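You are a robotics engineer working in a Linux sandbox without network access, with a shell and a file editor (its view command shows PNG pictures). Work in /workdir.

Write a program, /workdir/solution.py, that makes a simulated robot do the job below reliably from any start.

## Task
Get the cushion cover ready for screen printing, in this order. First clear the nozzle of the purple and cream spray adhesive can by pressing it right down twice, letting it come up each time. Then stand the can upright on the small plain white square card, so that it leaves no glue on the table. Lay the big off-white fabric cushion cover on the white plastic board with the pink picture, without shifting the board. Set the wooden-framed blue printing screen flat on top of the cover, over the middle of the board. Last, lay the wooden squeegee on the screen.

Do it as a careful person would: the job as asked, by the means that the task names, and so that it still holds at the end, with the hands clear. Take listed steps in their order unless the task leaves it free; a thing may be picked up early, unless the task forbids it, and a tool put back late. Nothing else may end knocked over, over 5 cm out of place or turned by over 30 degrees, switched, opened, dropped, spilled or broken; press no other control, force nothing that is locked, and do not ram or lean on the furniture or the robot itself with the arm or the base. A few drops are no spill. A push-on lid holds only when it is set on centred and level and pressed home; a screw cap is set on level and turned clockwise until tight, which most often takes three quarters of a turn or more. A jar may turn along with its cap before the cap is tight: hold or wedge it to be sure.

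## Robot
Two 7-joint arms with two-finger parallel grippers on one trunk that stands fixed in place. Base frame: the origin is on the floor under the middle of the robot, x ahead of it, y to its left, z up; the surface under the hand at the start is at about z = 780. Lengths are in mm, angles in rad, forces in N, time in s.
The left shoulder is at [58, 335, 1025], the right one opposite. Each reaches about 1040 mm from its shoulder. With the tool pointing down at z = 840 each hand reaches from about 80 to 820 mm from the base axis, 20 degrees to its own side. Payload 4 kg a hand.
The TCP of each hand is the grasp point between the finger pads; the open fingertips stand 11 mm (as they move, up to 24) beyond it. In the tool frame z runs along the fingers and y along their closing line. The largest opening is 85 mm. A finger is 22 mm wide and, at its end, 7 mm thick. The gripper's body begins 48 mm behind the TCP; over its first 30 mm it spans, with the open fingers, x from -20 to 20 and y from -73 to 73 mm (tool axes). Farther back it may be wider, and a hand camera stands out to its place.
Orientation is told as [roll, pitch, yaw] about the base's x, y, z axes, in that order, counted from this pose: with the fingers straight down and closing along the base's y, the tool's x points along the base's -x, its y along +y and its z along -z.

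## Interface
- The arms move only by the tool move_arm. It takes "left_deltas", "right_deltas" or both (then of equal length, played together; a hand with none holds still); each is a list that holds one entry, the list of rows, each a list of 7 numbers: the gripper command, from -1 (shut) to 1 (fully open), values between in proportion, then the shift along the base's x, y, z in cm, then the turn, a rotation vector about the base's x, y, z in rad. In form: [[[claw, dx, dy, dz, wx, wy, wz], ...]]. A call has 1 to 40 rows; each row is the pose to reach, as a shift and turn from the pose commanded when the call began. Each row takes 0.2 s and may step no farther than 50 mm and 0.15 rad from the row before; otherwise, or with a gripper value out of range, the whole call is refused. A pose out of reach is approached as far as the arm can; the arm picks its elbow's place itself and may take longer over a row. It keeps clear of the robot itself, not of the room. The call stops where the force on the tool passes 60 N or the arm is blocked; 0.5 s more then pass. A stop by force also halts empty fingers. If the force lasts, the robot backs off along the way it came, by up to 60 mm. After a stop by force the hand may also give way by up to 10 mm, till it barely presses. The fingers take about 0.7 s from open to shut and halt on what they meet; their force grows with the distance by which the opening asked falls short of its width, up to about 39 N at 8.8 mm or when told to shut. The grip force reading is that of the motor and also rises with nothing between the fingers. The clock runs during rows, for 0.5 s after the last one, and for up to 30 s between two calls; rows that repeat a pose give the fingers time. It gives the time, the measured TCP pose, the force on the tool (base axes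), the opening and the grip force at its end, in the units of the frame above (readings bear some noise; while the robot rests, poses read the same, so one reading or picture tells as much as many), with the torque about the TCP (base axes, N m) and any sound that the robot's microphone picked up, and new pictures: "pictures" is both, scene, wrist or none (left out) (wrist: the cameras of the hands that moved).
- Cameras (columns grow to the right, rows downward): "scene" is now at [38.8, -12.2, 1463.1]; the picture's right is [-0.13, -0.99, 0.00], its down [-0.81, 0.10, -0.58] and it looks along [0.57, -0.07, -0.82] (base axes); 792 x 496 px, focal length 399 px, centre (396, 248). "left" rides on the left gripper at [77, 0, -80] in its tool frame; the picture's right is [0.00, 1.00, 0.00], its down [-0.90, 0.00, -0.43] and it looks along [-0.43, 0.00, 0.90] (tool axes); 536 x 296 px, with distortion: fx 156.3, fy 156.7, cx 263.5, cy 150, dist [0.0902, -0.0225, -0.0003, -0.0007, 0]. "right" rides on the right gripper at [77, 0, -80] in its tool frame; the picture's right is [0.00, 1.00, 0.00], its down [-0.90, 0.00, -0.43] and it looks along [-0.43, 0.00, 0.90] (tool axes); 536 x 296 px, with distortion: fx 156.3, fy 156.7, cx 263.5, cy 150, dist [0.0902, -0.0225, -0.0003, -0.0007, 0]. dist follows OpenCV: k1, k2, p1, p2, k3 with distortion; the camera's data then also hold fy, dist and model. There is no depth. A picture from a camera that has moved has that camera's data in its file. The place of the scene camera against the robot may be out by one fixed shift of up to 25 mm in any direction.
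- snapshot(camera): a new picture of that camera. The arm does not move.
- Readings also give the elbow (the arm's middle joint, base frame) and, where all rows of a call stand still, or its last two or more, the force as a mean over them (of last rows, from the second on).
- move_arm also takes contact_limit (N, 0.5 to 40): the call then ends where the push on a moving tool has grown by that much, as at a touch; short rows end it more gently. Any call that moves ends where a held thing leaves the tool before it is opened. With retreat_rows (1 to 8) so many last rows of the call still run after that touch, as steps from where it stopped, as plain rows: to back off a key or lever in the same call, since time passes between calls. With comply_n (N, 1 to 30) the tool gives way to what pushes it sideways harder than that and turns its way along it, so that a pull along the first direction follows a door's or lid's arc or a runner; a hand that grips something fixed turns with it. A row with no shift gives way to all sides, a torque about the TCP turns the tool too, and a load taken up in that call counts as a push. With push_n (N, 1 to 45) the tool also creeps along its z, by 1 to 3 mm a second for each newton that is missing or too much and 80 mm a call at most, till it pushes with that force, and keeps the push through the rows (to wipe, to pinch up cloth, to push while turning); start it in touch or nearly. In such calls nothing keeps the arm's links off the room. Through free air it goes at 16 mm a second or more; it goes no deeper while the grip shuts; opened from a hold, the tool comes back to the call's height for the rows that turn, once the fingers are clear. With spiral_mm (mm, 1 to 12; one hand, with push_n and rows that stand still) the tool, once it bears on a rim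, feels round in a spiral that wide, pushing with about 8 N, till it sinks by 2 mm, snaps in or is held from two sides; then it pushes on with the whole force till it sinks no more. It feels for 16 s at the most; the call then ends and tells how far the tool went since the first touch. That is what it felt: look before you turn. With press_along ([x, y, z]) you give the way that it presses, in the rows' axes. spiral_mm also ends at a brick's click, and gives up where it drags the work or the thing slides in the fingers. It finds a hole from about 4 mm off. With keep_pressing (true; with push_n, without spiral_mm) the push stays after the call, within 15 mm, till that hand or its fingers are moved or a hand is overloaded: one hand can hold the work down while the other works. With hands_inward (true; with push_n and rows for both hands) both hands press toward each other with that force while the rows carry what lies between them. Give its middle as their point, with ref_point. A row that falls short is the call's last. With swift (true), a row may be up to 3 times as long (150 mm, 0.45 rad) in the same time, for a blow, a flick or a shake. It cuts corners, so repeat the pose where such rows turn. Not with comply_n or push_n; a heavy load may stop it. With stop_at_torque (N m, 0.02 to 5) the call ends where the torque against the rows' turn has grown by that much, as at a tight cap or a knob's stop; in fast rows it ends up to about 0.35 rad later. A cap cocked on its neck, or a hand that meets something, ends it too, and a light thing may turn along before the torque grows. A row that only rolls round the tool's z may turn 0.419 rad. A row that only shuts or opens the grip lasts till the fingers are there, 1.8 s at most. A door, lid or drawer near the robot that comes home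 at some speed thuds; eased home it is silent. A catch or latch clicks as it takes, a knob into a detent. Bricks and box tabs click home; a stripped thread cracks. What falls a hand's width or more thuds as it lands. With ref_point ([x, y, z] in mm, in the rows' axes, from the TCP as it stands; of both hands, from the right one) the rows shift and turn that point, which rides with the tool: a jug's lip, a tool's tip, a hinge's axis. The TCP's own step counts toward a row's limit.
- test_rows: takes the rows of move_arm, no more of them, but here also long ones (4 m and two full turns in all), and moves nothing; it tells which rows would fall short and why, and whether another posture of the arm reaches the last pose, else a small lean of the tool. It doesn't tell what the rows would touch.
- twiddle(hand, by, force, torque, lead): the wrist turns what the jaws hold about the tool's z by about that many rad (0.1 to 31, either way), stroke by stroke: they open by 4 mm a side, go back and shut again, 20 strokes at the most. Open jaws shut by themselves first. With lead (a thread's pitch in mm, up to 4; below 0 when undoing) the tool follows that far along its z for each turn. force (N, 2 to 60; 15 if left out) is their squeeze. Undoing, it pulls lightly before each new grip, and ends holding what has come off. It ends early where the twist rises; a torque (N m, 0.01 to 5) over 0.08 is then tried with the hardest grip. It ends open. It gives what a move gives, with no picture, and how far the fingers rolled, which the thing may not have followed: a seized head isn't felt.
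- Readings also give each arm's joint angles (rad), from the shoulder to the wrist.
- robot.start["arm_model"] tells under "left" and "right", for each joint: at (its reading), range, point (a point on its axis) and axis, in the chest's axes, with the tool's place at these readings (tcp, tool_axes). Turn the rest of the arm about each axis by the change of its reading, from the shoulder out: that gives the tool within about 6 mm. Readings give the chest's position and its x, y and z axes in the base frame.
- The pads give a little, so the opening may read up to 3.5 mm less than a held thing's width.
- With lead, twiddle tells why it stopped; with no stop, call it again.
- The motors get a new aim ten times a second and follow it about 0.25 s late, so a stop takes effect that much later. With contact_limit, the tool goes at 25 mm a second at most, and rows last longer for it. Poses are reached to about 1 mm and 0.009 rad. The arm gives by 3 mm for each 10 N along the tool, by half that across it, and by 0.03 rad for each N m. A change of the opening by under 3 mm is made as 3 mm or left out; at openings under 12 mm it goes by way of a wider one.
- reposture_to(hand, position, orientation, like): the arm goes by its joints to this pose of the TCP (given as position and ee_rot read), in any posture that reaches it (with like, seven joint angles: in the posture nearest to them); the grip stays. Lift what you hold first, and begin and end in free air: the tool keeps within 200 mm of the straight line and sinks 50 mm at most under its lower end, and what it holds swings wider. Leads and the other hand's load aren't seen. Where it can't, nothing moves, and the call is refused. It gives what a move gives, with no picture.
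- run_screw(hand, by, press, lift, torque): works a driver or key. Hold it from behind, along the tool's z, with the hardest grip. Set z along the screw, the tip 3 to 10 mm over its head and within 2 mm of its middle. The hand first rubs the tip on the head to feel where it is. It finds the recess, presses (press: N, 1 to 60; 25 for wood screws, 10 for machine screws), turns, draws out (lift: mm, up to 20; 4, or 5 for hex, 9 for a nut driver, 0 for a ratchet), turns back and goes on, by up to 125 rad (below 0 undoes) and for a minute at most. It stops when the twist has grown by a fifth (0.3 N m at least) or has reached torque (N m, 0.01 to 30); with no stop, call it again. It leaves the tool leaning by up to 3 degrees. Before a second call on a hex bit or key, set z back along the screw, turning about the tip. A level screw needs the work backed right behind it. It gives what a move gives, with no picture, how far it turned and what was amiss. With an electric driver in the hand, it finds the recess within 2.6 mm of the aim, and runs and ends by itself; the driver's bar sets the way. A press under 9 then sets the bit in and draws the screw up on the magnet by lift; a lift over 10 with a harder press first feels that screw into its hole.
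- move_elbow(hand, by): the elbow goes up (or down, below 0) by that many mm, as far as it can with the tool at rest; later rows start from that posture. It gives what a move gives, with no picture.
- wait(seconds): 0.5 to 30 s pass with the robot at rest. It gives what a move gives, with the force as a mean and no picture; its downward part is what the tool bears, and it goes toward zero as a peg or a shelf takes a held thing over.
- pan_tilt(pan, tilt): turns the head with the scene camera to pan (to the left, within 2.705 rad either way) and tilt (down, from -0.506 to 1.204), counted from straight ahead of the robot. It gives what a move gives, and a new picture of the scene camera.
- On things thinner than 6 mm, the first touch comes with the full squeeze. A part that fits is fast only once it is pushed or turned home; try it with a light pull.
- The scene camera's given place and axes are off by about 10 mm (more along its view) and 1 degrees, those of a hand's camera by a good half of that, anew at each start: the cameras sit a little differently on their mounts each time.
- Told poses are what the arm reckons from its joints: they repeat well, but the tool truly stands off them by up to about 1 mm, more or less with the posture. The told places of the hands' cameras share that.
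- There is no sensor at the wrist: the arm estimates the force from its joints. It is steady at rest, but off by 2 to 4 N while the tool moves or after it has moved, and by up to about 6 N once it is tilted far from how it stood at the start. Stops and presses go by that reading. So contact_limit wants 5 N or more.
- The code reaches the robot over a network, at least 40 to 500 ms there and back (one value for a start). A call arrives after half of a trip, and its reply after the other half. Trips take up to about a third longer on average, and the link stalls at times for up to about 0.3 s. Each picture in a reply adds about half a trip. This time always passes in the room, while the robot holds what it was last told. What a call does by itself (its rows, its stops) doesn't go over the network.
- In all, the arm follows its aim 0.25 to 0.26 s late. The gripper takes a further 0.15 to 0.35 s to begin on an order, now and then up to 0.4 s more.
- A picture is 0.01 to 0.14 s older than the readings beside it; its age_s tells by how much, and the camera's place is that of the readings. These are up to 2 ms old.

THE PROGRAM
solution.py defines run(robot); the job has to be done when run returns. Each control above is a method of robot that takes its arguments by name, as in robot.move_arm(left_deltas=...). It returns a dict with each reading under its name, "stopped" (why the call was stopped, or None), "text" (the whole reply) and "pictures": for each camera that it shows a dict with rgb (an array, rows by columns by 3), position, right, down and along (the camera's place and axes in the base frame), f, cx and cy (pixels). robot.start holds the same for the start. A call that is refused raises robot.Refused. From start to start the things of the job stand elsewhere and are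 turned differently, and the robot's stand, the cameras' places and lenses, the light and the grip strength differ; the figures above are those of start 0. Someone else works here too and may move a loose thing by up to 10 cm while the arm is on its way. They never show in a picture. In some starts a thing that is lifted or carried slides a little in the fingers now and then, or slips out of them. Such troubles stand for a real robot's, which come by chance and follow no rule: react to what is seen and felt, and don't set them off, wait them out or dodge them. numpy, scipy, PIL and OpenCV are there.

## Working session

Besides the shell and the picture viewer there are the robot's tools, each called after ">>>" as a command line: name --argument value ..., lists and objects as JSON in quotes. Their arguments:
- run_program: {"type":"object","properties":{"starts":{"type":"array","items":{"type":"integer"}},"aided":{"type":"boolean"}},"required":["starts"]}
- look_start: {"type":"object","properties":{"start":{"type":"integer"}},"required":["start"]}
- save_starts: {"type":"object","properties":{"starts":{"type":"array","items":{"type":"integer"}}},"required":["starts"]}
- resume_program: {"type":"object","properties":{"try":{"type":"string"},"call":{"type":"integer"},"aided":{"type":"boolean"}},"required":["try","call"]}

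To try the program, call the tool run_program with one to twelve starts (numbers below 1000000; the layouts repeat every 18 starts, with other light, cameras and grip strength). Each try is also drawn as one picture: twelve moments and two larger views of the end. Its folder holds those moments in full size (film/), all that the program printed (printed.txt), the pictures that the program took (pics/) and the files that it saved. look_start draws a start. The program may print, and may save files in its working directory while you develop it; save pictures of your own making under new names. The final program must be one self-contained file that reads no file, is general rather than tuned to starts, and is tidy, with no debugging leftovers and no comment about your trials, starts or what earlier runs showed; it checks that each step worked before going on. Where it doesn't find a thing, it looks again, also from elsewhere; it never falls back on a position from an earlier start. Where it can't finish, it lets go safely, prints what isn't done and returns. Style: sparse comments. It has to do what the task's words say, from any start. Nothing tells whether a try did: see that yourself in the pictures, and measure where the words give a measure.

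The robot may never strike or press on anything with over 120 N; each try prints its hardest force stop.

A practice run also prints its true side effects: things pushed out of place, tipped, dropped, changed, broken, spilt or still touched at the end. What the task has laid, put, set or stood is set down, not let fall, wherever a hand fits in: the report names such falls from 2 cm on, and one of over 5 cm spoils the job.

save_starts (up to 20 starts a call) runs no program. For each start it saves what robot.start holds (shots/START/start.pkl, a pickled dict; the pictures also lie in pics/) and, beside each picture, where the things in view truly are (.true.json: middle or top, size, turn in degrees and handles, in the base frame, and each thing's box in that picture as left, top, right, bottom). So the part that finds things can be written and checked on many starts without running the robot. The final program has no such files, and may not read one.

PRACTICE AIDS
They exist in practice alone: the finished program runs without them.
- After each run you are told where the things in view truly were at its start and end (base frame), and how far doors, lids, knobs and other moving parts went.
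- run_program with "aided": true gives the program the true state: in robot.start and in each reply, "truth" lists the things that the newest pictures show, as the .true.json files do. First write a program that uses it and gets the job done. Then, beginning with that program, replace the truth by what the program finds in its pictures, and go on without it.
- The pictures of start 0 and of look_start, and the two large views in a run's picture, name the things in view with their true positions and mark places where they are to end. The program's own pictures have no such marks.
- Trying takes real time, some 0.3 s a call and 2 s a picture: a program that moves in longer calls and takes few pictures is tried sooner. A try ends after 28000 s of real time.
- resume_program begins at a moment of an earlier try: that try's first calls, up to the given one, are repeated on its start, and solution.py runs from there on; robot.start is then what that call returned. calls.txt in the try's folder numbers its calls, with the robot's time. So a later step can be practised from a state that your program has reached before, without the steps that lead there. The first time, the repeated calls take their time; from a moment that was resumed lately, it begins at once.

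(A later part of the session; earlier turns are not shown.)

>>> run_program --starts '[0,13,2,3,4,7,10,12,14,16]' --aided true

```text
start 0: the program crashed; ended at 117 s after 72 calls; force stops 0; side effects: none; picture: runs/010_start0/film.png
truly, at the start (base frame, mm): spray nozzle middle [784.0, 55.0, 1009.0], slid to -0.0 (shut 0.0, open 3.0); spray adhesive can middle [784.0, 55.0, 888.0], turned -113.0 degrees; test card middle [983.0, -60.0, 781.0], turned 106.0 degrees; calico cushion cover middle [483.0, -464.0, 781.0], its own corners [[726.0, -703.0, 782.0], [727.0, -233.0, 781.0], [240.0, -233.0, 782.0], [239.0, -700.0, 782.0]], 100% lying open; plastic board middle [446.0, -48.0, 781.0], turned -101.0 degrees; printing screen middle [399.0, 346.0, 791.0], turned -1.0 degrees; squeegee middle [690.0, 244.0, 791.0], turned 90.0 degrees
truly, at the end (base frame, mm): spray nozzle middle [974.0, -63.0, 1010.0], slid to -0.0 (shut 0.0, open 3.0); spray adhesive can middle [974.0, -63.0, 890.0], turned -125.0 degrees; test card middle [983.0, -60.0, 781.0], turned 106.0 degrees; calico cushion cover middle [483.0, -464.0, 781.0], its own corners [[726.0, -703.0, 782.0], [727.0, -233.0, 781.0], [240.0, -233.0, 782.0], [239.0, -700.0, 782.0]], 100% lying open; plastic board middle [446.0, -48.0, 781.0], turned -101.0 degrees; printing screen middle [398.0, 349.0, 791.0], turned -1.0 degrees; squeegee middle [691.0, 244.0, 791.0], turned 91.0 degrees
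truly, parts that move: spray nozzle slides from 0 (shut) to 3 (open) mm: -0 at the start, -0 to -0 on the way, -0 at the end
standoff r [686.9   3.1 939.9] F [ 0.4 -1.1 -0.4] w 85.2   ([784.0, 55.0, 888.0], -113.0, 0)
over r [ 778.9   52.3 1040.1] F [ 0.9  0.2 -0.1] w 0.0   ([784.0, 55.0, 888.0], -113.0, 0)
press r [ 779.5   53.1 1026. ] F [2.1 1.3 1.8] w 0.0 stopped in row 11 (right hand) click
up r [ 777.3   50.9 1038.2] F [ 1.4 -0.7 -1.6] w 0.0  
press r [ 778.6   51.9 1025.7] F [0.3 0.8 2. ] w 0.0 stopped in row 10 (right hand) click
up r [ 777.8   51.8 1038. ] F [ 0.8 -0.4 -2.2] w 0.0  
at r [784.1  55.2 920. ] F [ 0.5  0.4 -0.5] w 85.2  
held r [784.4  54.7 920.3] F [-0.1  0.6 -0.3] w 64.4   ([784.0, 55.0, 888.0], -113.0, 0)
lifted r [783.8  55.3 963.8] F [ 0.9  0.1 -6.9] w 64.4   ([783.0, 56.0, 932.0], -113.0, 0)
carried r [973.2 -63.1 965.6] F [ 1.   0.8 -6.2] w 64.4   ([973.0, -62.0, 934.0], -125.0, 0) ([983.0, -60.0, 781.0], 106.0, 0)
down r [974.1 -62.6 921.5] F [ 1.7  0.3 -1.6] w 64.4 stopped in row 11 (right hand) 
([974.0, -63.0, 890.0], -125.0, 0) ([983.0, -60.0, 781.0], 106.0, 0)
squeegee l [679.  244.1 808.6] F [ 0.9 -0.8  1.9] w 68.8   ([690.0, 244.0, 791.0], 90.0, 81)
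lift l [680.6 244.5 857.6] F [ 0.6  0.  -0.9] w 68.8   ([692.0, 244.0, 840.0], 90.0, 82)
carry l [680.1 243.6 858.2] F [ 0.6  0.1 -1.5] w 68.8   ([692.0, 244.0, 841.0], 90.0, 82)
screen l [396.5 171.2 809.3] F [1.7 0.7 0.2] w 28.0   ([399.0, 346.0, 791.0], -1.0, 0)
lift l [395.4 170.7 858.9] F [ 1.   0.2 -3.2] w 28.0   ([397.0, 346.0, 835.0], -1.0, 2)
carry l [395.7 170.5 858.4] F [ 1.  -0.2 -3.6] w 28.4   ([397.0, 347.0, 835.0], -1.0, 2)
Traceback (most recent call last):
  File "solution.py", line 407, in run
    if h == 'left': A.travel('right', np.array([600., -100, 1100]), tool(0.3, -0.9)); look('back', ['right'])
                    ~~~~~~~~^^^^^^^^^^^^^^^^^^^^^^^^^^^^^^^^^^^^^^^^^^^^^^^^^^^^^^^^
  File "solution.py", line 323, in travel
    raise Stuck("a pose is out of reach")
<run_path>.Stuck: a pose is out of reach

start 13: the program crashed; ended at 118 s after 72 calls; force stops 0; side effects: none; picture: runs/010_start13/film.png
truly, at the start (base frame, mm): spray nozzle middle [803.0, 121.0, 1009.0], slid to -0.0 (shut 0.0, open 3.0); spray adhesive can middle [803.0, 121.0, 888.0], turned 6.0 degrees; test card middle [1007.0, -10.0, 781.0], turned -156.0 degrees; calico cushion cover middle [533.0, -314.0, 781.0], its own corners [[776.0, -553.0, 782.0], [777.0, -83.0, 781.0], [291.0, -83.0, 782.0], [289.0, -550.0, 782.0]], 100% lying open; plastic board middle [546.0, 134.0, 781.0], turned 90.0 degrees; printing screen middle [467.0, 519.0, 791.0], turned -172.0 degrees; squeegee middle [740.0, 394.0, 791.0], turned 90.0 degrees
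truly, at the end (base frame, mm): spray nozzle middle [998.0, -7.0, 1010.0], slid to -0.0 (shut 0.0, open 3.0); spray adhesive can middle [998.0, -7.0, 890.0], turned 1.0 degrees; test card middle [1007.0, -10.0, 781.0], turned -156.0 degrees; calico cushion cover middle [533.0, -314.0, 781.0], its own corners [[776.0, -553.0, 782.0], [777.0, -83.0, 781.0], [291.0, -83.0, 782.0], [289.0, -550.0, 782.0]], 100% lying open; plastic board middle [546.0, 134.0, 781.0], turned 90.0 degrees; printing screen middle [465.0, 521.0, 791.0], turned -172.0 degrees; squeegee middle [743.0, 395.0, 791.0], turned 90.0 degrees; masking tape roll middle [543.0, -629.0, 803.0], turned 110.0 degrees
truly, parts that move: spray nozzle slides from 0 (shut) to 3 (open) mm: -0 at the start, -0 to -0 on the way, -0 at the end
standoff l [697.3 151.  940.1] F [-1.6  5.4 -2.8] w 85.3   ([803.0, 121.0, 888.0], 6.0, 0)
over l [ 797.3  122.9 1040.2] F [-2.3  5.1 -1.7] w 0.0   ([803.0, 121.0, 888.0], 6.0, 0)
press l [ 797.2  122.5 1026.4] F [-2.7  6.   1.7] w 0.0 stopped in row 11 (left hand): click
up l [ 796.9  123.5 1038.5] F [-1.   4.7 -1.9] w 0.0  
press l [ 798.   122.6 1026.4] F [-1.3  4.4  1.3] w 0.0 stopped in row 11 (left hand): click
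up l [ 796.8  122.8 1038.5] F [-0.8  5.3 -2.4] w 0.0  
at l [802.9 120.8 919.6] F [-0.5  4.4 -1.8] w 84.7  
held l [803.  121.  920.5] F [-1.1  4.8 -2.3] w 64.4   ([803.0, 121.0, 888.0], 5.0, 0)
lifted l [803.2 121.2 964.3] F [-0.9  4.3 -6.9] w 64.4   ([803.0, 122.0, 932.0], 5.0, 0)
carried l [994.2  -5.2 922.9] F [-0.8  4.9 -4.1] w 64.4 stopped in row 13 (left hand):  ([993.0, -5.0, 891.0], 1.0, 2) ([1007.0, -10.0, 781.0], -156.0, 0)
down l [997.7  -7.2 921.5] F [-1.8  4.6 -2.8] w 64.4 stopped in row 2 (left hand):  
([998.0, -7.0, 890.0], 1.0, 0) ([1007.0, -10.0, 781.0], -156.0, 0)
squeegee l [729.4 393.7 808.5] F [-0.8  1.6  0.5] w 68.7   ([740.0, 394.0, 791.0], 90.0, 81)
lift l [730.  394.1 857.1] F [ 0.6  1.1 -2.2] w 68.7   ([741.0, 395.0, 840.0], 90.0, 82)
carry l [730.3 393.7 858.4] F [ 0.2  2.  -1.9] w 67.9   ([742.0, 394.0, 839.0], 90.0, 86)
screen l [491.8 345.9 809.2] F [ 0.  -0.   0.1] w 28.1   ([467.0, 519.0, 791.0], -172.0, 0)
lift l [491.4 345.9 858.8] F [-0.3  1.2 -3.8] w 28.4   ([467.0, 520.0, 834.0], -172.0, 2)
carry l [491.6 345.5 859.2] F [-1.2  0.8 -4.5] w 28.4   ([465.0, 520.0, 833.0], -172.0, 2)
Traceback (most recent call last):
  File "solution.py", line 407, in run
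    if h == 'left': A.travel('right', np.array([600., -100, 1100]), tool(0.3, -0.9)); look('back', ['right'])
                    ~~~~~~~~^^^^^^^^^^^^^^^^^^^^^^^^^^^^^^^^^^^^^^^^^^^^^^^^^^^^^^^^
  File "solution.py", line 323, in travel
    raise Stuck("a pose is out of reach")
<run_path>.Stuck: a pose is out of reach

start 2: the program crashed; ended at 142 s after 72 calls; force stops 0; side effects: none; picture: runs/010_start2/film.png
truly, at the start (base frame, mm): spray adhesive can middle [733.0, -6.0, 888.0], turned 80.0 degrees; test card middle [887.0, -199.0, 781.0], turned -4.0 degrees; calico cushion cover middle [433.0, -364.0, 781.0], its own corners [[676.0, -603.0, 782.0], [677.0, -133.0, 781.0], [190.0, -133.0, 782.0], [189.0, -600.0, 782.0]], 100% lying open; plastic board middle [346.0, 60.0, 781.0], turned 94.0 degrees; printing screen middle [400.0, 500.0, 791.0], turned -171.0 degrees; squeegee middle [640.0, 344.0, 791.0], turned 90.0 degrees
truly, at the end (base frame, mm): spray nozzle middle [880.0, -194.0, 1010.0], slid to -0.0 (shut 0.0, open 3.0); spray adhesive can middle [880.0, -194.0, 890.0], turned 73.0 degrees; test card middle [887.0, -199.0, 781.0], turned -4.0 degrees; calico cushion cover middle [433.0, -364.0, 781.0], its own corners [[676.0, -603.0, 782.0], [677.0, -133.0, 781.0], [190.0, -133.0, 782.0], [189.0, -600.0, 782.0]], 100% lying open; plastic board middle [346.0, 60.0, 781.0], turned 94.0 degrees; printing screen middle [400.0, 502.0, 791.0], turned -171.0 degrees; squeegee middle [659.0, 344.0, 791.0], turned 90.0 degrees; masking tape roll middle [443.0, -679.0, 803.0], turned 110.0 degrees
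truly, parts that move: spray nozzle slides from 0 (shut) to 3 (open) mm: -0 at the start, -0 to -0 on the way, -0 at the end
standoff l [635.2  42.6 940.3] F [ 3.5 -0.8 -1.1] w 85.1   ([733.0, -6.0, 888.0], 80.0, 0)
over l [ 727.2   -2.5 1039.5] F [ 2.9 -2.2 -1.4] w 0.0   ([733.0, -6.0, 888.0], 80.0, 0)
press l [ 728.4   -3.8 1026.5] F [ 1.6 -1.5  4.4] w 0.0 stopped in row 11 (left hand): click
up l [ 726.6   -1.9 1038. ] F [ 2.8 -2.3 -1. ] w 0.0  
press l [ 727.2   -2.7 1026.4] F [ 0.9 -2.4  1.4] w 0.0 stopped in row 10 (left hand): click
up l [ 727.4   -3.2 1038.4] F [ 2.3 -1.1 -1.1] w 0.0  
at l [732.5  -6.  920.4] F [ 2.5 -1.3 -2.3] w 84.7  
held l [733.   -6.  920.8] F [ 1.3 -2.2 -3.2] w 64.2   ([733.0, -6.0, 888.0], 79.0, 0)
lifted l [732.9  -6.  963.4] F [ 1.7 -0.2 -6.2] w 64.2   ([733.0, -6.0, 931.0], 79.0, 0)
carried l [ 877.8 -193.1  955. ] F [ 3.2 -1.8 -4.4] w 64.2   ([878.0, -193.0, 921.0], 73.0, 0) ([887.0, -199.0, 781.0], -4.0, 0)
down l [ 879.1 -193.9  922.2] F [ 3.  -1.2  3.8] w 64.2  
([880.0, -194.0, 890.0], 73.0, 0) ([887.0, -199.0, 781.0], -4.0, 0)
squeegee l [632.7 343.9 820.4] F [-2.9 -0.3  2.9] w 39.5 stopped in row 3 (left hand):   ([640.0, 344.0, 791.0], 90.0, 81)
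lift l [628.4 344.  852.1] F [-0.7 -2.  -3.2] w 32.7   ([657.0, 344.0, 820.0], 90.0, 80)
carry l [628.7 343.8 852.4] F [ 0.3 -1.6 -2.2] w 32.7   ([657.0, 344.0, 820.0], 90.0, 80)
screen l [428.  327.  809.2] F [ 0.1 -1.5 -0.7] w 28.1   ([400.0, 500.0, 791.0], -171.0, 0)
lift l [427.5 326.6 859.3] F [-0.4 -0.7 -5.2] w 29.6   ([401.0, 499.0, 816.0], -171.0, 8)
carry l [427.6 328.1 859.1] F [-0.1 -0.4 -3.8] w 29.6   ([401.0, 500.0, 816.0], -171.0, 7)
Traceback (most recent call last):
  File "solution.py", line 407, in run
    if h == 'left': A.travel('right', np.array([600., -100, 1100]), tool(0.3, -0.9)); look('back', ['right'])
                    ~~~~~~~~^^^^^^^^^^^^^^^^^^^^^^^^^^^^^^^^^^^^^^^^^^^^^^^^^^^^^^^^
  File "solution.py", line 323, in travel
    raise Stuck("a pose is out of reach")
<run_path>.Stuck: a pose is out of reach

start 3: the program crashed; ended at 103 s after 72 calls; force stops 0; side effects: test card was pushed out of place; picture: runs/010_start3/film.png
truly, at the start (base frame, mm): spray nozzle middle [750.0, 95.0, 1009.0], slid to -0.0 (shut 0.0, open 3.0); spray adhesive can middle [750.0, 95.0, 888.0], turned -80.0 degrees; test card middle [993.0, -157.0, 781.0], turned -12.0 degrees; calico cushion cover middle [433.0, -514.0, 781.0], its own corners [[676.0, -753.0, 782.0], [677.0, -283.0, 781.0], [190.0, -283.0, 782.0], [189.0, -750.0, 782.0]], 100% lying open; plastic board middle [353.0, -7.0, 781.0], turned 149.0 degrees; printing screen middle [374.0, 494.0, 791.0], turned -171.0 degrees; squeegee middle [640.0, 194.0, 791.0], turned 90.0 degrees
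truly, at the end (base frame, mm): spray nozzle middle [985.0, -160.0, 1009.0], slid to -0.0 (shut 0.0, open 3.0); spray adhesive can middle [985.0, -160.0, 888.0], turned -107.0 degrees; test card middle [1104.0, -230.0, 781.0], turned -24.0 degrees; calico cushion cover middle [433.0, -514.0, 781.0], its own corners [[676.0, -753.0, 782.0], [677.0, -283.0, 781.0], [190.0, -283.0, 782.0], [189.0, -750.0, 782.0]], 100% lying open; plastic board middle [353.0, -7.0, 781.0], turned 149.0 degrees; printing screen middle [376.0, 496.0, 791.0], turned -171.0 degrees; squeegee middle [642.0, 194.0, 791.0], turned 90.0 degrees
truly, parts that move: spray nozzle slides from 0 (shut) to 3 (open) mm: -0 at the start, -0 to -0 on the way, -0 at the end
standoff r [656.7  37.1 939.5] F [ 0.1 -0.7  0.9] w 85.3   ([750.0, 95.0, 888.0], -80.0, 0)
over r [ 744.8   92.  1040.5] F [ 0.9 -1.2  0.1] w 0.0   ([750.0, 95.0, 888.0], -80.0, 0)
press r [ 745.3   92.3 1027.5] F [ 0.8 -1.6  4.1] w 0.0 stopped in row 10 (right hand) click
up r [ 744.1   91.1 1038.3] F [ 1.8 -2.2  1.5] w 0.0  
press r [ 745.6   92.9 1027.4] F [ 1.3 -1.2  5.5] w 0.0 stopped in row 11 (right hand) click
up r [ 743.4   90.5 1038.8] F [-0.2  0.1  0. ] w 0.0  
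at r [749.9  94.2 920.4] F [ 1.5 -0.9  1.1] w 84.8  
held r [749.3  95.4 920.3] F [-0.  -0.7  2. ] w 64.9   ([751.0, 95.0, 889.0], -81.0, 0)
lifted r [750.1  94.5 966.6] F [ 0.4 -1.4  3.4] w 64.0   ([752.0, 95.0, 889.0], -86.0, 0)
carried r [ 983.2 -159.3  966.7] F [-0.  -0.2  4.6] w 64.0   ([985.0, -160.0, 889.0], -107.0, 0) ([1104.0, -230.0, 781.0], -24.0, 0)
down r [ 983.9 -159.1  966.8] F [ 1.5 -0.6  2.5] w 64.0 stopped in row 4 (right hand): 
([985.0, -160.0, 888.0], -107.0, 0) ([1104.0, -230.0, 781.0], -24.0, 0)
squeegee l [630.2 194.1 808.6] F [-0.5 -1.7  1.1] w 68.9   ([640.0, 194.0, 791.0], 90.0, 81)
lift l [630.6 194.  856.9] F [-0.5 -1.  -1.7] w 68.9   ([642.0, 194.0, 840.0], 90.0, 82)
carry l [629.4 194.1 858.1] F [-0.2 -0.9 -1.9] w 68.9   ([641.0, 194.0, 841.0], 90.0, 83)
screen l [400.8 320.9 808.5] F [-1.2 -1.9  1.4] w 27.9   ([374.0, 494.0, 791.0], -171.0, 0)
lift l [402.1 320.8 859.5] F [-0.7  0.8 -2.8] w 29.6   ([376.0, 493.0, 817.0], -171.0, 8)
carry l [401.3 321.5 858.2] F [-0.8  0.1 -2.5] w 29.6   ([376.0, 494.0, 816.0], -171.0, 7)
Traceback (most recent call last):
  File "solution.py", line 407, in run
    if h == 'left': A.travel('right', np.array([600., -100, 1100]), tool(0.3, -0.9)); look('back', ['right'])
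                    ~~~~~~~~^^^^^^^^^^^^^^^^^^^^^^^^^^^^^^^^^^^^^^^^^^^^^^^^^^^^^^^^
  File "solution.py", line 323, in travel
    raise Stuck("a pose is out of reach")
<run_path>.Stuck: a pose is out of reach

start 4: the program crashed; ended at 118 s after 72 calls; force stops 0; side effects: none; picture: runs/010_start4/film.png
truly, at the start (base frame, mm): spray nozzle middle [797.0, 188.0, 1009.0], slid to -0.0 (shut 0.0, open 3.0); spray adhesive can middle [797.0, 188.0, 888.0], turned -154.0 degrees; test card middle [805.0, -9.0, 781.0], turned -82.0 degrees; calico cushion cover middle [433.0, -314.0, 781.0], its own corners [[676.0, -553.0, 782.0], [677.0, -83.0, 781.0], [191.0, -83.0, 782.0], [189.0, -550.0, 782.0]], 100% lying open; plastic board middle [331.0, 171.0, 781.0], turned -91.0 degrees; printing screen middle [306.0, 647.0, 791.0], turned -168.0 degrees; squeegee middle [640.0, 394.0, 791.0], turned 90.0 degrees
truly, at the end (base frame, mm): spray nozzle middle [797.0, -13.0, 1010.0], slid to -0.0 (shut 0.0, open 3.0); spray adhesive can middle [797.0, -13.0, 890.0], turned -166.0 degrees; test card middle [805.0, -9.0, 781.0], turned -82.0 degrees; calico cushion cover middle [433.0, -314.0, 781.0], its own corners [[676.0, -553.0, 782.0], [677.0, -83.0, 781.0], [191.0, -83.0, 782.0], [189.0, -550.0, 782.0]], 100% lying open; plastic board middle [331.0, 171.0, 781.0], turned -91.0 degrees; printing screen middle [307.0, 646.0, 791.0], turned -168.0 degrees; squeegee middle [643.0, 393.0, 791.0], turned 90.0 degrees; masking tape roll middle [443.0, -629.0, 803.0], turned 110.0 degrees
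truly, parts that move: spray nozzle slides from 0 (shut) to 3 (open) mm: -0 at the start, -0 to -0 on the way, -0 at the end
standoff r [707.3 124.4 939.4] F [-1.  -0.6  1.9] w 85.3   ([797.0, 188.0, 888.0], -154.0, 0)
over r [ 792.1  184.6 1040.7] F [ 0.1 -0.1  1.4] w 0.0   ([797.0, 188.0, 888.0], -154.0, 0)
press r [ 792.3  184.9 1025.8] F [-0.9 -0.2  5.2] w 0.0 stopped in row 11 (right hand) click
up r [ 791.3  183.9 1038.2] F [-0.2  0.5  2.4] w 0.0  
press r [ 792.5  185.  1026. ] F [-1.2 -0.3  5.4] w 0.0 stopped in row 11 (right hand) click
up r [ 791.2  184.1 1038.2] F [-1.4  0.7  1.4] w 0.0  
at r [796.5 187.5 919.8] F [ 0.1 -0.6  1. ] w 85.3  
held r [796.1 187.6 920.2] F [-0.6 -0.1  2. ] w 64.0   ([798.0, 188.0, 889.0], -155.0, 0)
lifted r [798.  187.3 963.8] F [-1.4  0.3 -2.6] w 64.0   ([799.0, 187.0, 933.0], -154.0, 0)
carried r [795.9 -12.9 965.6] F [-0.6 -1.  -2.4] w 64.0   ([797.0, -13.0, 934.0], -166.0, 0) ([805.0, -9.0, 781.0], -82.0, 0)
down r [796.3 -11.9 921.4] F [-0.4  0.  -0.4] w 64.0 stopped in row 11 (right hand) 
([797.0, -13.0, 890.0], -166.0, 0) ([805.0, -9.0, 781.0], -82.0, 0)
squeegee l [629.7 394.6 808.6] F [-0.6 -2.4 -0. ] w 68.9   ([640.0, 394.0, 791.0], 90.0, 81)
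lift l [630.3 393.8 857.2] F [-0.8 -1.4 -3.1] w 68.9   ([642.0, 393.0, 840.0], 90.0, 82)
carry l [629.4 394.1 858.4] F [ 0.3 -2.4 -2.2] w 68.3   ([641.0, 394.0, 840.0], 90.0, 84)
screen l [268.9 818.  808.8] F [-1.4 -0.6  1. ] w 28.1   ([306.0, 647.0, 791.0], -168.0, 0)
lift l [269.6 818.3 859.1] F [ 0.9 -1.4 -4. ] w 28.4   ([306.0, 646.0, 835.0], -168.0, 2)
carry l [270.  818.5 858.9] F [-1.4 -0.9 -4. ] w 28.9   ([307.0, 647.0, 830.0], -168.0, 3)
Traceback (most recent call last):
  File "solution.py", line 407, in run
    if h == 'left': A.travel('right', np.array([600., -100, 1100]), tool(0.3, -0.9)); look('back', ['right'])
                    ~~~~~~~~^^^^^^^^^^^^^^^^^^^^^^^^^^^^^^^^^^^^^^^^^^^^^^^^^^^^^^^^
  File "solution.py", line 323, in travel
    raise Stuck("a pose is out of reach")
<run_path>.Stuck: a pose is out of reach

start 7: the program crashed; ended at 123 s after 72 calls; force stops 0; side effects: none; picture: runs/010_start7/film.png
truly, at the start (base frame, mm): spray nozzle middle [768.0, 181.0, 1009.0], slid to -0.0 (shut 0.0, open 3.0); spray adhesive can middle [768.0, 181.0, 888.0], turned 19.0 degrees; test card middle [943.0, 56.0, 781.0], turned -1.0 degrees; calico cushion cover middle [483.0, -314.0, 781.0], its own corners [[726.0, -553.0, 782.0], [727.0, -83.0, 781.0], [241.0, -83.0, 782.0], [239.0, -550.0, 782.0]], 100% lying open; plastic board middle [496.0, 134.0, 781.0], turned 90.0 degrees; printing screen middle [378.0, 553.0, 791.0], turned 25.0 degrees; squeegee middle [690.0, 394.0, 791.0], turned 90.0 degrees
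truly, at the end (base frame, mm): spray nozzle middle [936.0, 53.0, 1010.0], slid to -0.0 (shut 0.0, open 3.0); spray adhesive can middle [936.0, 53.0, 890.0], turned 6.0 degrees; test card middle [943.0, 56.0, 781.0], turned -1.0 degrees; calico cushion cover middle [483.0, -314.0, 781.0], its own corners [[726.0, -553.0, 782.0], [727.0, -83.0, 781.0], [241.0, -83.0, 782.0], [239.0, -550.0, 782.0]], 100% lying open; plastic board middle [496.0, 134.0, 781.0], turned 90.0 degrees; printing screen middle [377.0, 555.0, 791.0], turned 25.0 degrees; squeegee middle [692.0, 394.0, 791.0], turned 90.0 degrees; masking tape roll middle [493.0, -629.0, 803.0], turned 110.0 degrees
truly, parts that move: spray nozzle slides from 0 (shut) to 3 (open) mm: -0 at the start, -0 to -0 on the way, -0 at the end
standoff r [678.8 117.2 940. ] F [-1.1  2.1  3.5] w 85.2   ([768.0, 181.0, 888.0], 19.0, 0)
over r [ 763.   176.7 1040. ] F [-1.3  1.4  2.9] w 0.0   ([768.0, 181.0, 888.0], 19.0, 0)
press r [ 764.2  177.1 1026.7] F [-1.5  2.   6.5] w 0.0 stopped in row 11 (right hand) click
up r [ 761.8  177.5 1038.6] F [-2.5  2.   2.9] w 0.0  
press r [ 763.6  178.5 1026.7] F [-2.   2.1  6.7] w 0.0 stopped in row 11 (right hand) click
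up r [ 762.3  176.3 1038. ] F [-1.9  2.1  3.2] w 0.0  
at r [766.5 179.3 916. ] F [-2.6  0.8  1. ] w 85.2  
held r [766.6 179.8 916.4] F [-3.4  0.5  1.2] w 64.8   ([768.0, 181.0, 889.0], 19.0, 0)
lifted r [766.9 179.8 961.1] F [-1.3  1.5 -3.2] w 64.8   ([769.0, 181.0, 933.0], 19.0, 0)
carried r [933.   50.7 960.8] F [-2.5  0.8 -0.8] w 64.8   ([935.0, 52.0, 933.0], 6.0, 1) ([943.0, 56.0, 781.0], -1.0, 0)
down r [933.2  51.2 918.1] F [-2.8  2.2  3.1] w 64.8 stopped in row 11 (right hand) 
([936.0, 53.0, 890.0], 6.0, 0) ([943.0, 56.0, 781.0], -1.0, 0)
squeegee l [679.7 393.5 808.9] F [-1.3  1.9 -0.5] w 68.9   ([690.0, 394.0, 791.0], 90.0, 81)
lift l [680.5 394.4 857.9] F [-0.4  1.7 -3.2] w 68.9   ([692.0, 395.0, 840.0], 90.0, 82)
carry l [679.7 394.3 858.2] F [ 0.3  1.8 -2.1] w 68.9   ([691.0, 395.0, 840.0], 90.0, 82)
screen l [452.3 394.3 809.1] F [0.2 1.2 2.7] w 28.1   ([378.0, 553.0, 791.0], 25.0, 0)
lift l [452.3 394.1 859.3] F [-0.4  0.4 -5.2] w 29.6   ([378.0, 551.0, 816.0], 25.0, 8)
carry l [452.1 394.1 858.3] F [ 0.1  2.4 -3.4] w 29.6   ([377.0, 552.0, 815.0], 25.0, 7)
Traceback (most recent call last):
  File "solution.py", line 407, in run
    if h == 'left': A.travel('right', np.array([600., -100, 1100]), tool(0.3, -0.9)); look('back', ['right'])
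                    ~~~~~~~~^^^^^^^^^^^^^^^^^^^^^^^^^^^^^^^^^^^^^^^^^^^^^^^^^^^^^^^^
  File "solution.py", line 323, in travel
    raise Stuck("a pose is out of reach")
<run_path>.Stuck: a pose is out of reach

start 10: the program crashed; ended at 114 s after 72 calls; force stops 0; side effects: none; picture: runs/010_start10/film.png
truly, at the start (base frame, mm): spray nozzle middle [920.0, 75.0, 1009.0], slid to -0.0 (shut 0.0, open 3.0); spray adhesive can middle [920.0, 75.0, 888.0], turned 165.0 degrees; test card middle [698.0, -25.0, 781.0], turned 0.0 degrees; calico cushion cover middle [433.0, -364.0, 781.0], its own corners [[676.0, -603.0, 782.0], [677.0, -133.0, 781.0], [190.0, -133.0, 781.0], [189.0, -600.0, 782.0]], 100% lying open; plastic board middle [336.0, 96.0, 781.0], turned 94.0 degrees; printing screen middle [396.0, 434.0, 791.0], turned 90.0 degrees; squeegee middle [640.0, 344.0, 791.0], turned 90.0 degrees
truly, at the end (base frame, mm): spray nozzle middle [690.0, -21.0, 1010.0], slid to -0.0 (shut 0.0, open 3.0); spray adhesive can middle [690.0, -21.0, 890.0], turned 153.0 degrees; test card middle [698.0, -25.0, 781.0], turned 0.0 degrees; calico cushion cover middle [433.0, -364.0, 781.0], its own corners [[676.0, -603.0, 782.0], [677.0, -133.0, 781.0], [190.0, -133.0, 781.0], [189.0, -600.0, 782.0]], 100% lying open; plastic board middle [336.0, 96.0, 781.0], turned 94.0 degrees; printing screen middle [417.0, 434.0, 791.0], turned 91.0 degrees; squeegee middle [659.0, 344.0, 791.0], turned 90.0 degrees; masking tape roll middle [443.0, -679.0, 803.0], turned 110.0 degrees
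truly, parts that move: spray nozzle slides from 0 (shut) to 3 (open) mm: -0 at the start, -0 to -0 on the way, -0 at the end
standoff l [814.  106.3 939.8] F [-2.1  1.1  0.9] w 85.3   ([920.0, 75.0, 888.0], 165.0, 0)
over l [ 915.    77.  1039.9] F [-1.5  0.4  0.7] w 0.0   ([920.0, 75.0, 888.0], 165.0, 0)
press l [ 915.3   76.7 1026.3] F [-3.5 -1.1  4.2] w 0.0 stopped in row 11 (left hand): click
up l [ 913.7   76.9 1037.6] F [-1.3 -0.2  0.6] w 0.0  
press l [ 915.7   76.5 1026.1] F [-0.7 -0.7  5. ] w 0.0 stopped in row 11 (left hand): click
up l [ 913.8   76.6 1038.1] F [-1.   0.5  0.8] w 0.0  
at l [919.3  75.  920.2] F [-1.7  0.5  0.2] w 85.3  
held l [919.1  75.  920.6] F [-2.4 -0.1  0.9] w 64.4   ([920.0, 75.0, 889.0], 165.0, 0)
lifted l [920.5  75.  964. ] F [-1.2  0.7 -3.9] w 64.4   ([921.0, 75.0, 932.0], 166.0, 0)
carried l [689.6 -19.7 965.7] F [-0.3  0.8 -2.9] w 64.4   ([690.0, -20.0, 933.0], 152.0, 0) ([698.0, -25.0, 781.0], 0.0, 0)
down l [689.3 -20.8 922.2] F [-0.7 -0.1 -0.8] w 64.4 stopped in row 11 (left hand): 
([690.0, -21.0, 890.0], 153.0, 0) ([698.0, -25.0, 781.0], 0.0, 0)
squeegee l [633.5 344.  824.2] F [-2.8 -0.  18.6] w 32.3   ([640.0, 344.0, 791.0], 90.0, 81)
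lift l [629.6 344.7 855.3] F [-0.1  0.  -1.2] w 32.3   ([659.0, 345.0, 823.0], 90.0, 84)
carry l [629.9 344.3 857.6] F [-0.  -0.8 -1.8] w 32.3   ([658.0, 345.0, 824.0], 90.0, 83)
screen l [421.3 296.2 809.2] F [-0.1 -1.4  0.9] w 28.0   ([419.0, 432.0, 791.0], 91.0, 0)
lift l [421.5 296.9 858.7] F [-0.6 -0.2 -4. ] w 28.0   ([418.0, 433.0, 837.0], 91.0, 1)
carry l [421.3 297.  858.7] F [-0.7  0.3 -3.7] w 28.0   ([417.0, 434.0, 838.0], 91.0, 1)
Traceback (most recent call last):
  File "solution.py", line 407, in run
    if h == 'left': A.travel('right', np.array([600., -100, 1100]), tool(0.3, -0.9)); look('back', ['right'])
                    ~~~~~~~~^^^^^^^^^^^^^^^^^^^^^^^^^^^^^^^^^^^^^^^^^^^^^^^^^^^^^^^^
  File "solution.py", line 323, in travel
    raise Stuck("a pose is out of reach")
<run_path>.Stuck: a pose is out of reach

start 12: the program crashed; ended at 125 s after 72 calls; force stops 0; side effects: none; picture: runs/010_start12/film.png
truly, at the start (base frame, mm): spray nozzle middle [767.0, -87.0, 1009.0], slid to -0.0 (shut 0.0, open 3.0); spray adhesive can middle [767.0, -87.0, 888.0], turned 163.0 degrees; test card middle [1009.0, -97.0, 781.0], turned -24.0 degrees; calico cushion cover middle [483.0, -364.0, 781.0], its own corners [[726.0, -603.0, 782.0], [727.0, -133.0, 781.0], [240.0, -133.0, 782.0], [239.0, -600.0, 782.0]], 100% lying open; plastic board middle [496.0, 84.0, 781.0], turned 90.0 degrees; printing screen middle [416.0, 413.0, 791.0], turned 90.0 degrees; squeegee middle [690.0, 344.0, 791.0], turned 90.0 degrees
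truly, at the end (base frame, mm): spray adhesive can middle [1000.0, -98.0, 890.0], turned 157.0 degrees; test card middle [1009.0, -97.0, 781.0], turned -24.0 degrees; calico cushion cover middle [483.0, -364.0, 781.0], its own corners [[726.0, -603.0, 782.0], [727.0, -133.0, 781.0], [240.0, -133.0, 782.0], [239.0, -600.0, 782.0]], 100% lying open; plastic board middle [496.0, 84.0, 781.0], turned 90.0 degrees; printing screen middle [416.0, 415.0, 791.0], turned 90.0 degrees; squeegee middle [692.0, 345.0, 791.0], turned 90.0 degrees; masking tape roll middle [493.0, -679.0, 803.0], turned 110.0 degrees
truly, parts that move: spray nozzle slides from 0 (shut) to 3 (open) mm: -0 at the start, -0 to -0 on the way, -0 at the end
standoff r [ 662.6 -122.8  939.9] F [ 0.5 -0.1 -4.2] w 85.2   ([767.0, -87.0, 888.0], 163.0, 0)
over r [ 761.9  -89.2 1040.3] F [ 0.7 -0.9 -2.7] w 0.0   ([767.0, -87.0, 888.0], 163.0, 0)
press r [ 761.9  -89.  1025.3] F [-0.9 -1.7  0.7] w 0.0 stopped in row 11 (right hand) click
up r [ 761.   -89.4 1038.3] F [ 0.4 -0.  -3.4] w 0.0  
press r [ 762.4  -88.5 1025.3] F [ 0.7 -0.3  1.4] w 0.0 stopped in row 10 (right hand) click
up r [ 760.1  -89.1 1038.6] F [-0.1 -0.4 -3. ] w 0.0  
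at r [767.3 -87.  920. ] F [ 0.9 -0.5 -3. ] w 85.2  
held r [767.2 -87.3 920.4] F [ 0.3  0.5 -3.6] w 64.4   ([767.0, -87.0, 888.0], 163.0, 0)
lifted r [767.  -86.8 963.9] F [ 0.5 -0.7 -6.6] w 64.4   ([767.0, -86.0, 932.0], 162.0, 0)
carried r [999.8 -99.7 961.3] F [ 1.6 -0.5 -6.8] w 64.4   ([999.0, -99.0, 929.0], 157.0, 0) ([1009.0, -97.0, 781.0], -24.0, 0)
down r [999.4 -99.2 921.7] F [ 1.3  0.  -5. ] w 64.4  
([1000.0, -98.0, 890.0], 157.0, 0) ([1009.0, -97.0, 781.0], -24.0, 0)
squeegee l [680.  343.4 808.5] F [-0.1 -1.1  0.6] w 68.8   ([690.0, 344.0, 791.0], 90.0, 81)
lift l [679.6 344.8 857.7] F [ 0.1  0.1 -3.2] w 68.8   ([691.0, 345.0, 840.0], 90.0, 82)
carry l [680.  343.2 858. ] F [ 0.8  0.  -1.4] w 68.8   ([692.0, 344.0, 841.0], 90.0, 82)
screen l [415.3 277.6 809.4] F [ 0.5  0.8 -0.9] w 27.9   ([416.0, 413.0, 791.0], 90.0, 0)
lift l [416.3 277.9 858.8] F [-1.   0.2 -5.4] w 27.9   ([417.0, 414.0, 836.0], 90.0, 2)
carry l [416.3 277.8 858.8] F [-0.4  0.5 -4.2] w 28.3   ([416.0, 414.0, 837.0], 90.0, 1)
Traceback (most recent call last):
  File "solution.py", line 407, in run
    if h == 'left': A.travel('right', np.array([600., -100, 1100]), tool(0.3, -0.9)); look('back', ['right'])
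                    ~~~~~~~~^^^^^^^^^^^^^^^^^^^^^^^^^^^^^^^^^^^^^^^^^^^^^^^^^^^^^^^^
  File "solution.py", line 323, in travel
    raise Stuck("a pose is out of reach")
<run_path>.Stuck: a pose is out of reach

start 14: the program crashed; ended at 142 s after 72 calls; force stops 0; side effects: none; picture: runs/010_start14/film.png
truly, at the start (base frame, mm): spray nozzle middle [938.0, 134.0, 1009.0], slid to -0.0 (shut 0.0, open 3.0); spray adhesive can middle [938.0, 134.0, 888.0], turned -154.0 degrees; test card middle [919.0, -56.0, 781.0], turned -68.0 degrees; calico cushion cover middle [433.0, -314.0, 781.0], its own corners [[676.0, -553.0, 782.0], [677.0, -83.0, 781.0], [191.0, -83.0, 782.0], [189.0, -550.0, 782.0]], 100% lying open; plastic board middle [356.0, 177.0, 781.0], turned -90.0 degrees; printing screen middle [464.0, 663.0, 791.0], turned 90.0 degrees; squeegee middle [640.0, 394.0, 791.0], turned 90.0 degrees; masking tape roll middle [443.0, -629.0, 803.0], turned 110.0 degrees
truly, at the end (base frame, mm): spray nozzle middle [911.0, -53.0, 1010.0], slid to -0.0 (shut 0.0, open 3.0); spray adhesive can middle [911.0, -53.0, 890.0], turned -162.0 degrees; test card middle [919.0, -56.0, 781.0], turned -68.0 degrees; calico cushion cover middle [433.0, -314.0, 781.0], its own corners [[676.0, -553.0, 782.0], [677.0, -83.0, 781.0], [191.0, -83.0, 782.0], [189.0, -550.0, 782.0]], 100% lying open; plastic board middle [356.0, 177.0, 781.0], turned -90.0 degrees; printing screen middle [458.0, 663.0, 791.0], turned 93.0 degrees; squeegee middle [646.0, 392.0, 791.0], turned 91.0 degrees; masking tape roll middle [443.0, -629.0, 803.0], turned 110.0 degrees
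truly, parts that move: spray nozzle slides from 0 (shut) to 3 (open) mm: -0 at the start, -0 to -0 on the way, -0 at the end
standoff l [831.  158.  939.5] F [ 0.3  2.8 -1.6] w 85.1   ([938.0, 134.0, 888.0], -154.0, 0)
over l [ 931.6  135.9 1040.7] F [-1.   1.6 -1.5] w 0.0   ([938.0, 134.0, 888.0], -154.0, 0)
press l [ 933.2  134.7 1026.1] F [0.3 2.1 2.1] w 0.0 stopped in row 11 (left hand): click
up l [ 930.7  135.7 1038.5] F [-0.3  1.1 -1.6] w 0.0  
press l [ 933.1  134.9 1025.8] F [1.  1.2 1.3] w 0.0 stopped in row 11 (left hand): click
up l [ 932.5  136.2 1038.6] F [ 0.   0.9 -1.2] w 0.0  
at l [937.3 134.6 920.1] F [-0.1  2.2 -1.3] w 85.1  
held l [937.4 134.7 920.4] F [-0.6  2.9 -0.9] w 64.4   ([938.0, 134.0, 889.0], -154.0, 0)
lifted l [938.4 133.6 963.8] F [-1.   0.7 -6.2] w 64.4   ([939.0, 132.0, 932.0], -154.0, 1)
carried l [909.8 -51.6 965.4] F [ 0.5  1.5 -4.7] w 64.4   ([910.0, -53.0, 934.0], -166.0, 0) ([919.0, -56.0, 781.0], -68.0, 0)
down l [910.6 -51.7 922.4] F [-2.3  2.3  2.4] w 64.0  
([911.0, -53.0, 890.0], -162.0, 0) ([919.0, -56.0, 781.0], -68.0, 0)
squeegee l [629.4 394.1 807.7] F [-0.3 -0.  -0. ] w 68.8   ([640.0, 394.0, 791.0], 90.0, 81)
lift l [630.3 394.7 858.2] F [-0.6 -0.9 -1.3] w 68.8   ([643.0, 394.0, 841.0], 90.0, 81)
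carry l [630.1 393.7 857.9] F [-0.2  0.5 -2.8] w 68.8   ([642.0, 394.0, 841.0], 90.0, 81)
screen l [463.8 527.8 809.2] F [ 0.1  1.2 -0.1] w 27.9   ([464.0, 663.0, 791.0], 90.0, 0)
lift l [464.5 528.3 858.6] F [-0.6  0.1 -6. ] w 27.9   ([464.0, 664.0, 838.0], 90.0, 1)
carry l [463.6 427.8 859.5] F [-0.1  1.2  1.1] w 0.0 stopped in row 5 (left hand):   ([459.0, 619.0, 805.0], 89.0, 5)
Traceback (most recent call last):
  File "solution.py", line 407, in run
    if h == 'left': A.travel('right', np.array([600., -100, 1100]), tool(0.3, -0.9)); look('back', ['right'])
                    ~~~~~~~~^^^^^^^^^^^^^^^^^^^^^^^^^^^^^^^^^^^^^^^^^^^^^^^^^^^^^^^^
  File "solution.py", line 323, in travel
    raise Stuck("a pose is out of reach")
<run_path>.Stuck: a pose is out of reach

start 16: the program crashed; ended at 23 s after 10 calls; force stops 0; side effects: none; picture: runs/010_start16/film.png
truly, at the start (base frame, mm): spray nozzle middle [561.0, -107.0, 1009.0], slid to -0.0 (shut 0.0, open 3.0); spray adhesive can middle [561.0, -107.0, 888.0], turned -6.0 degrees; test card middle [328.0, 132.0, 781.0], turned 30.0 degrees; calico cushion cover middle [867.0, 514.0, 781.0], its own corners [[624.0, 753.0, 782.0], [623.0, 283.0, 781.0], [1110.0, 283.0, 782.0], [1111.0, 750.0, 782.0]], 100% lying open; plastic board middle [905.0, 121.0, 781.0], turned 93.0 degrees; printing screen middle [947.0, -326.0, 791.0], turned 88.0 degrees; squeegee middle [660.0, -194.0, 791.0], turned -90.0 degrees; rubber drum of the hand roller middle [320.0, -700.0, 801.0], turned to -0.2 degrees (shut -36000.0, open 36000.0); hand roller middle [321.0, -795.0, 797.0], turned -90.0 degrees
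truly, at the end (base frame, mm): spray nozzle middle [561.0, -107.0, 1009.0], slid to -0.0 (shut 0.0, open 3.0); spray adhesive can middle [561.0, -107.0, 888.0], turned -6.0 degrees; test card middle [328.0, 132.0, 781.0], turned 30.0 degrees; calico cushion cover middle [867.0, 514.0, 781.0], its own corners [[624.0, 753.0, 782.0], [623.0, 283.0, 781.0], [1110.0, 283.0, 782.0], [1111.0, 750.0, 782.0]], 100% lying open; plastic board middle [905.0, 121.0, 781.0], turned 93.0 degrees; printing screen middle [947.0, -326.0, 791.0], turned 88.0 degrees; squeegee middle [660.0, -194.0, 791.0], turned -90.0 degrees
truly, parts that move: spray nozzle slides from 0 (shut) to 3 (open) mm: -0 at the start, -0 to -0 on the way, -0 at the end; rubber drum of the hand roller turns from -36000 (shut) to 36000 (open) degrees: -0.2 at the start, -0.2 to -0.2 on the way, -0.2 at the end
Traceback (most recent call last):
  File "solution.py", line 375, in run
    A.travel(h, *pose(h, can, 940, 110, 1.35)); look('standoff'); say('standoff', h, br('can'))
    ~~~~~~~~^^^^^^^^^^^^^^^^^^^^^^^^^^^^^^^^^^
  File "solution.py", line 323, in travel
    raise Stuck("a pose is out of reach")
<run_path>.Stuck: a pose is out of reach
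```

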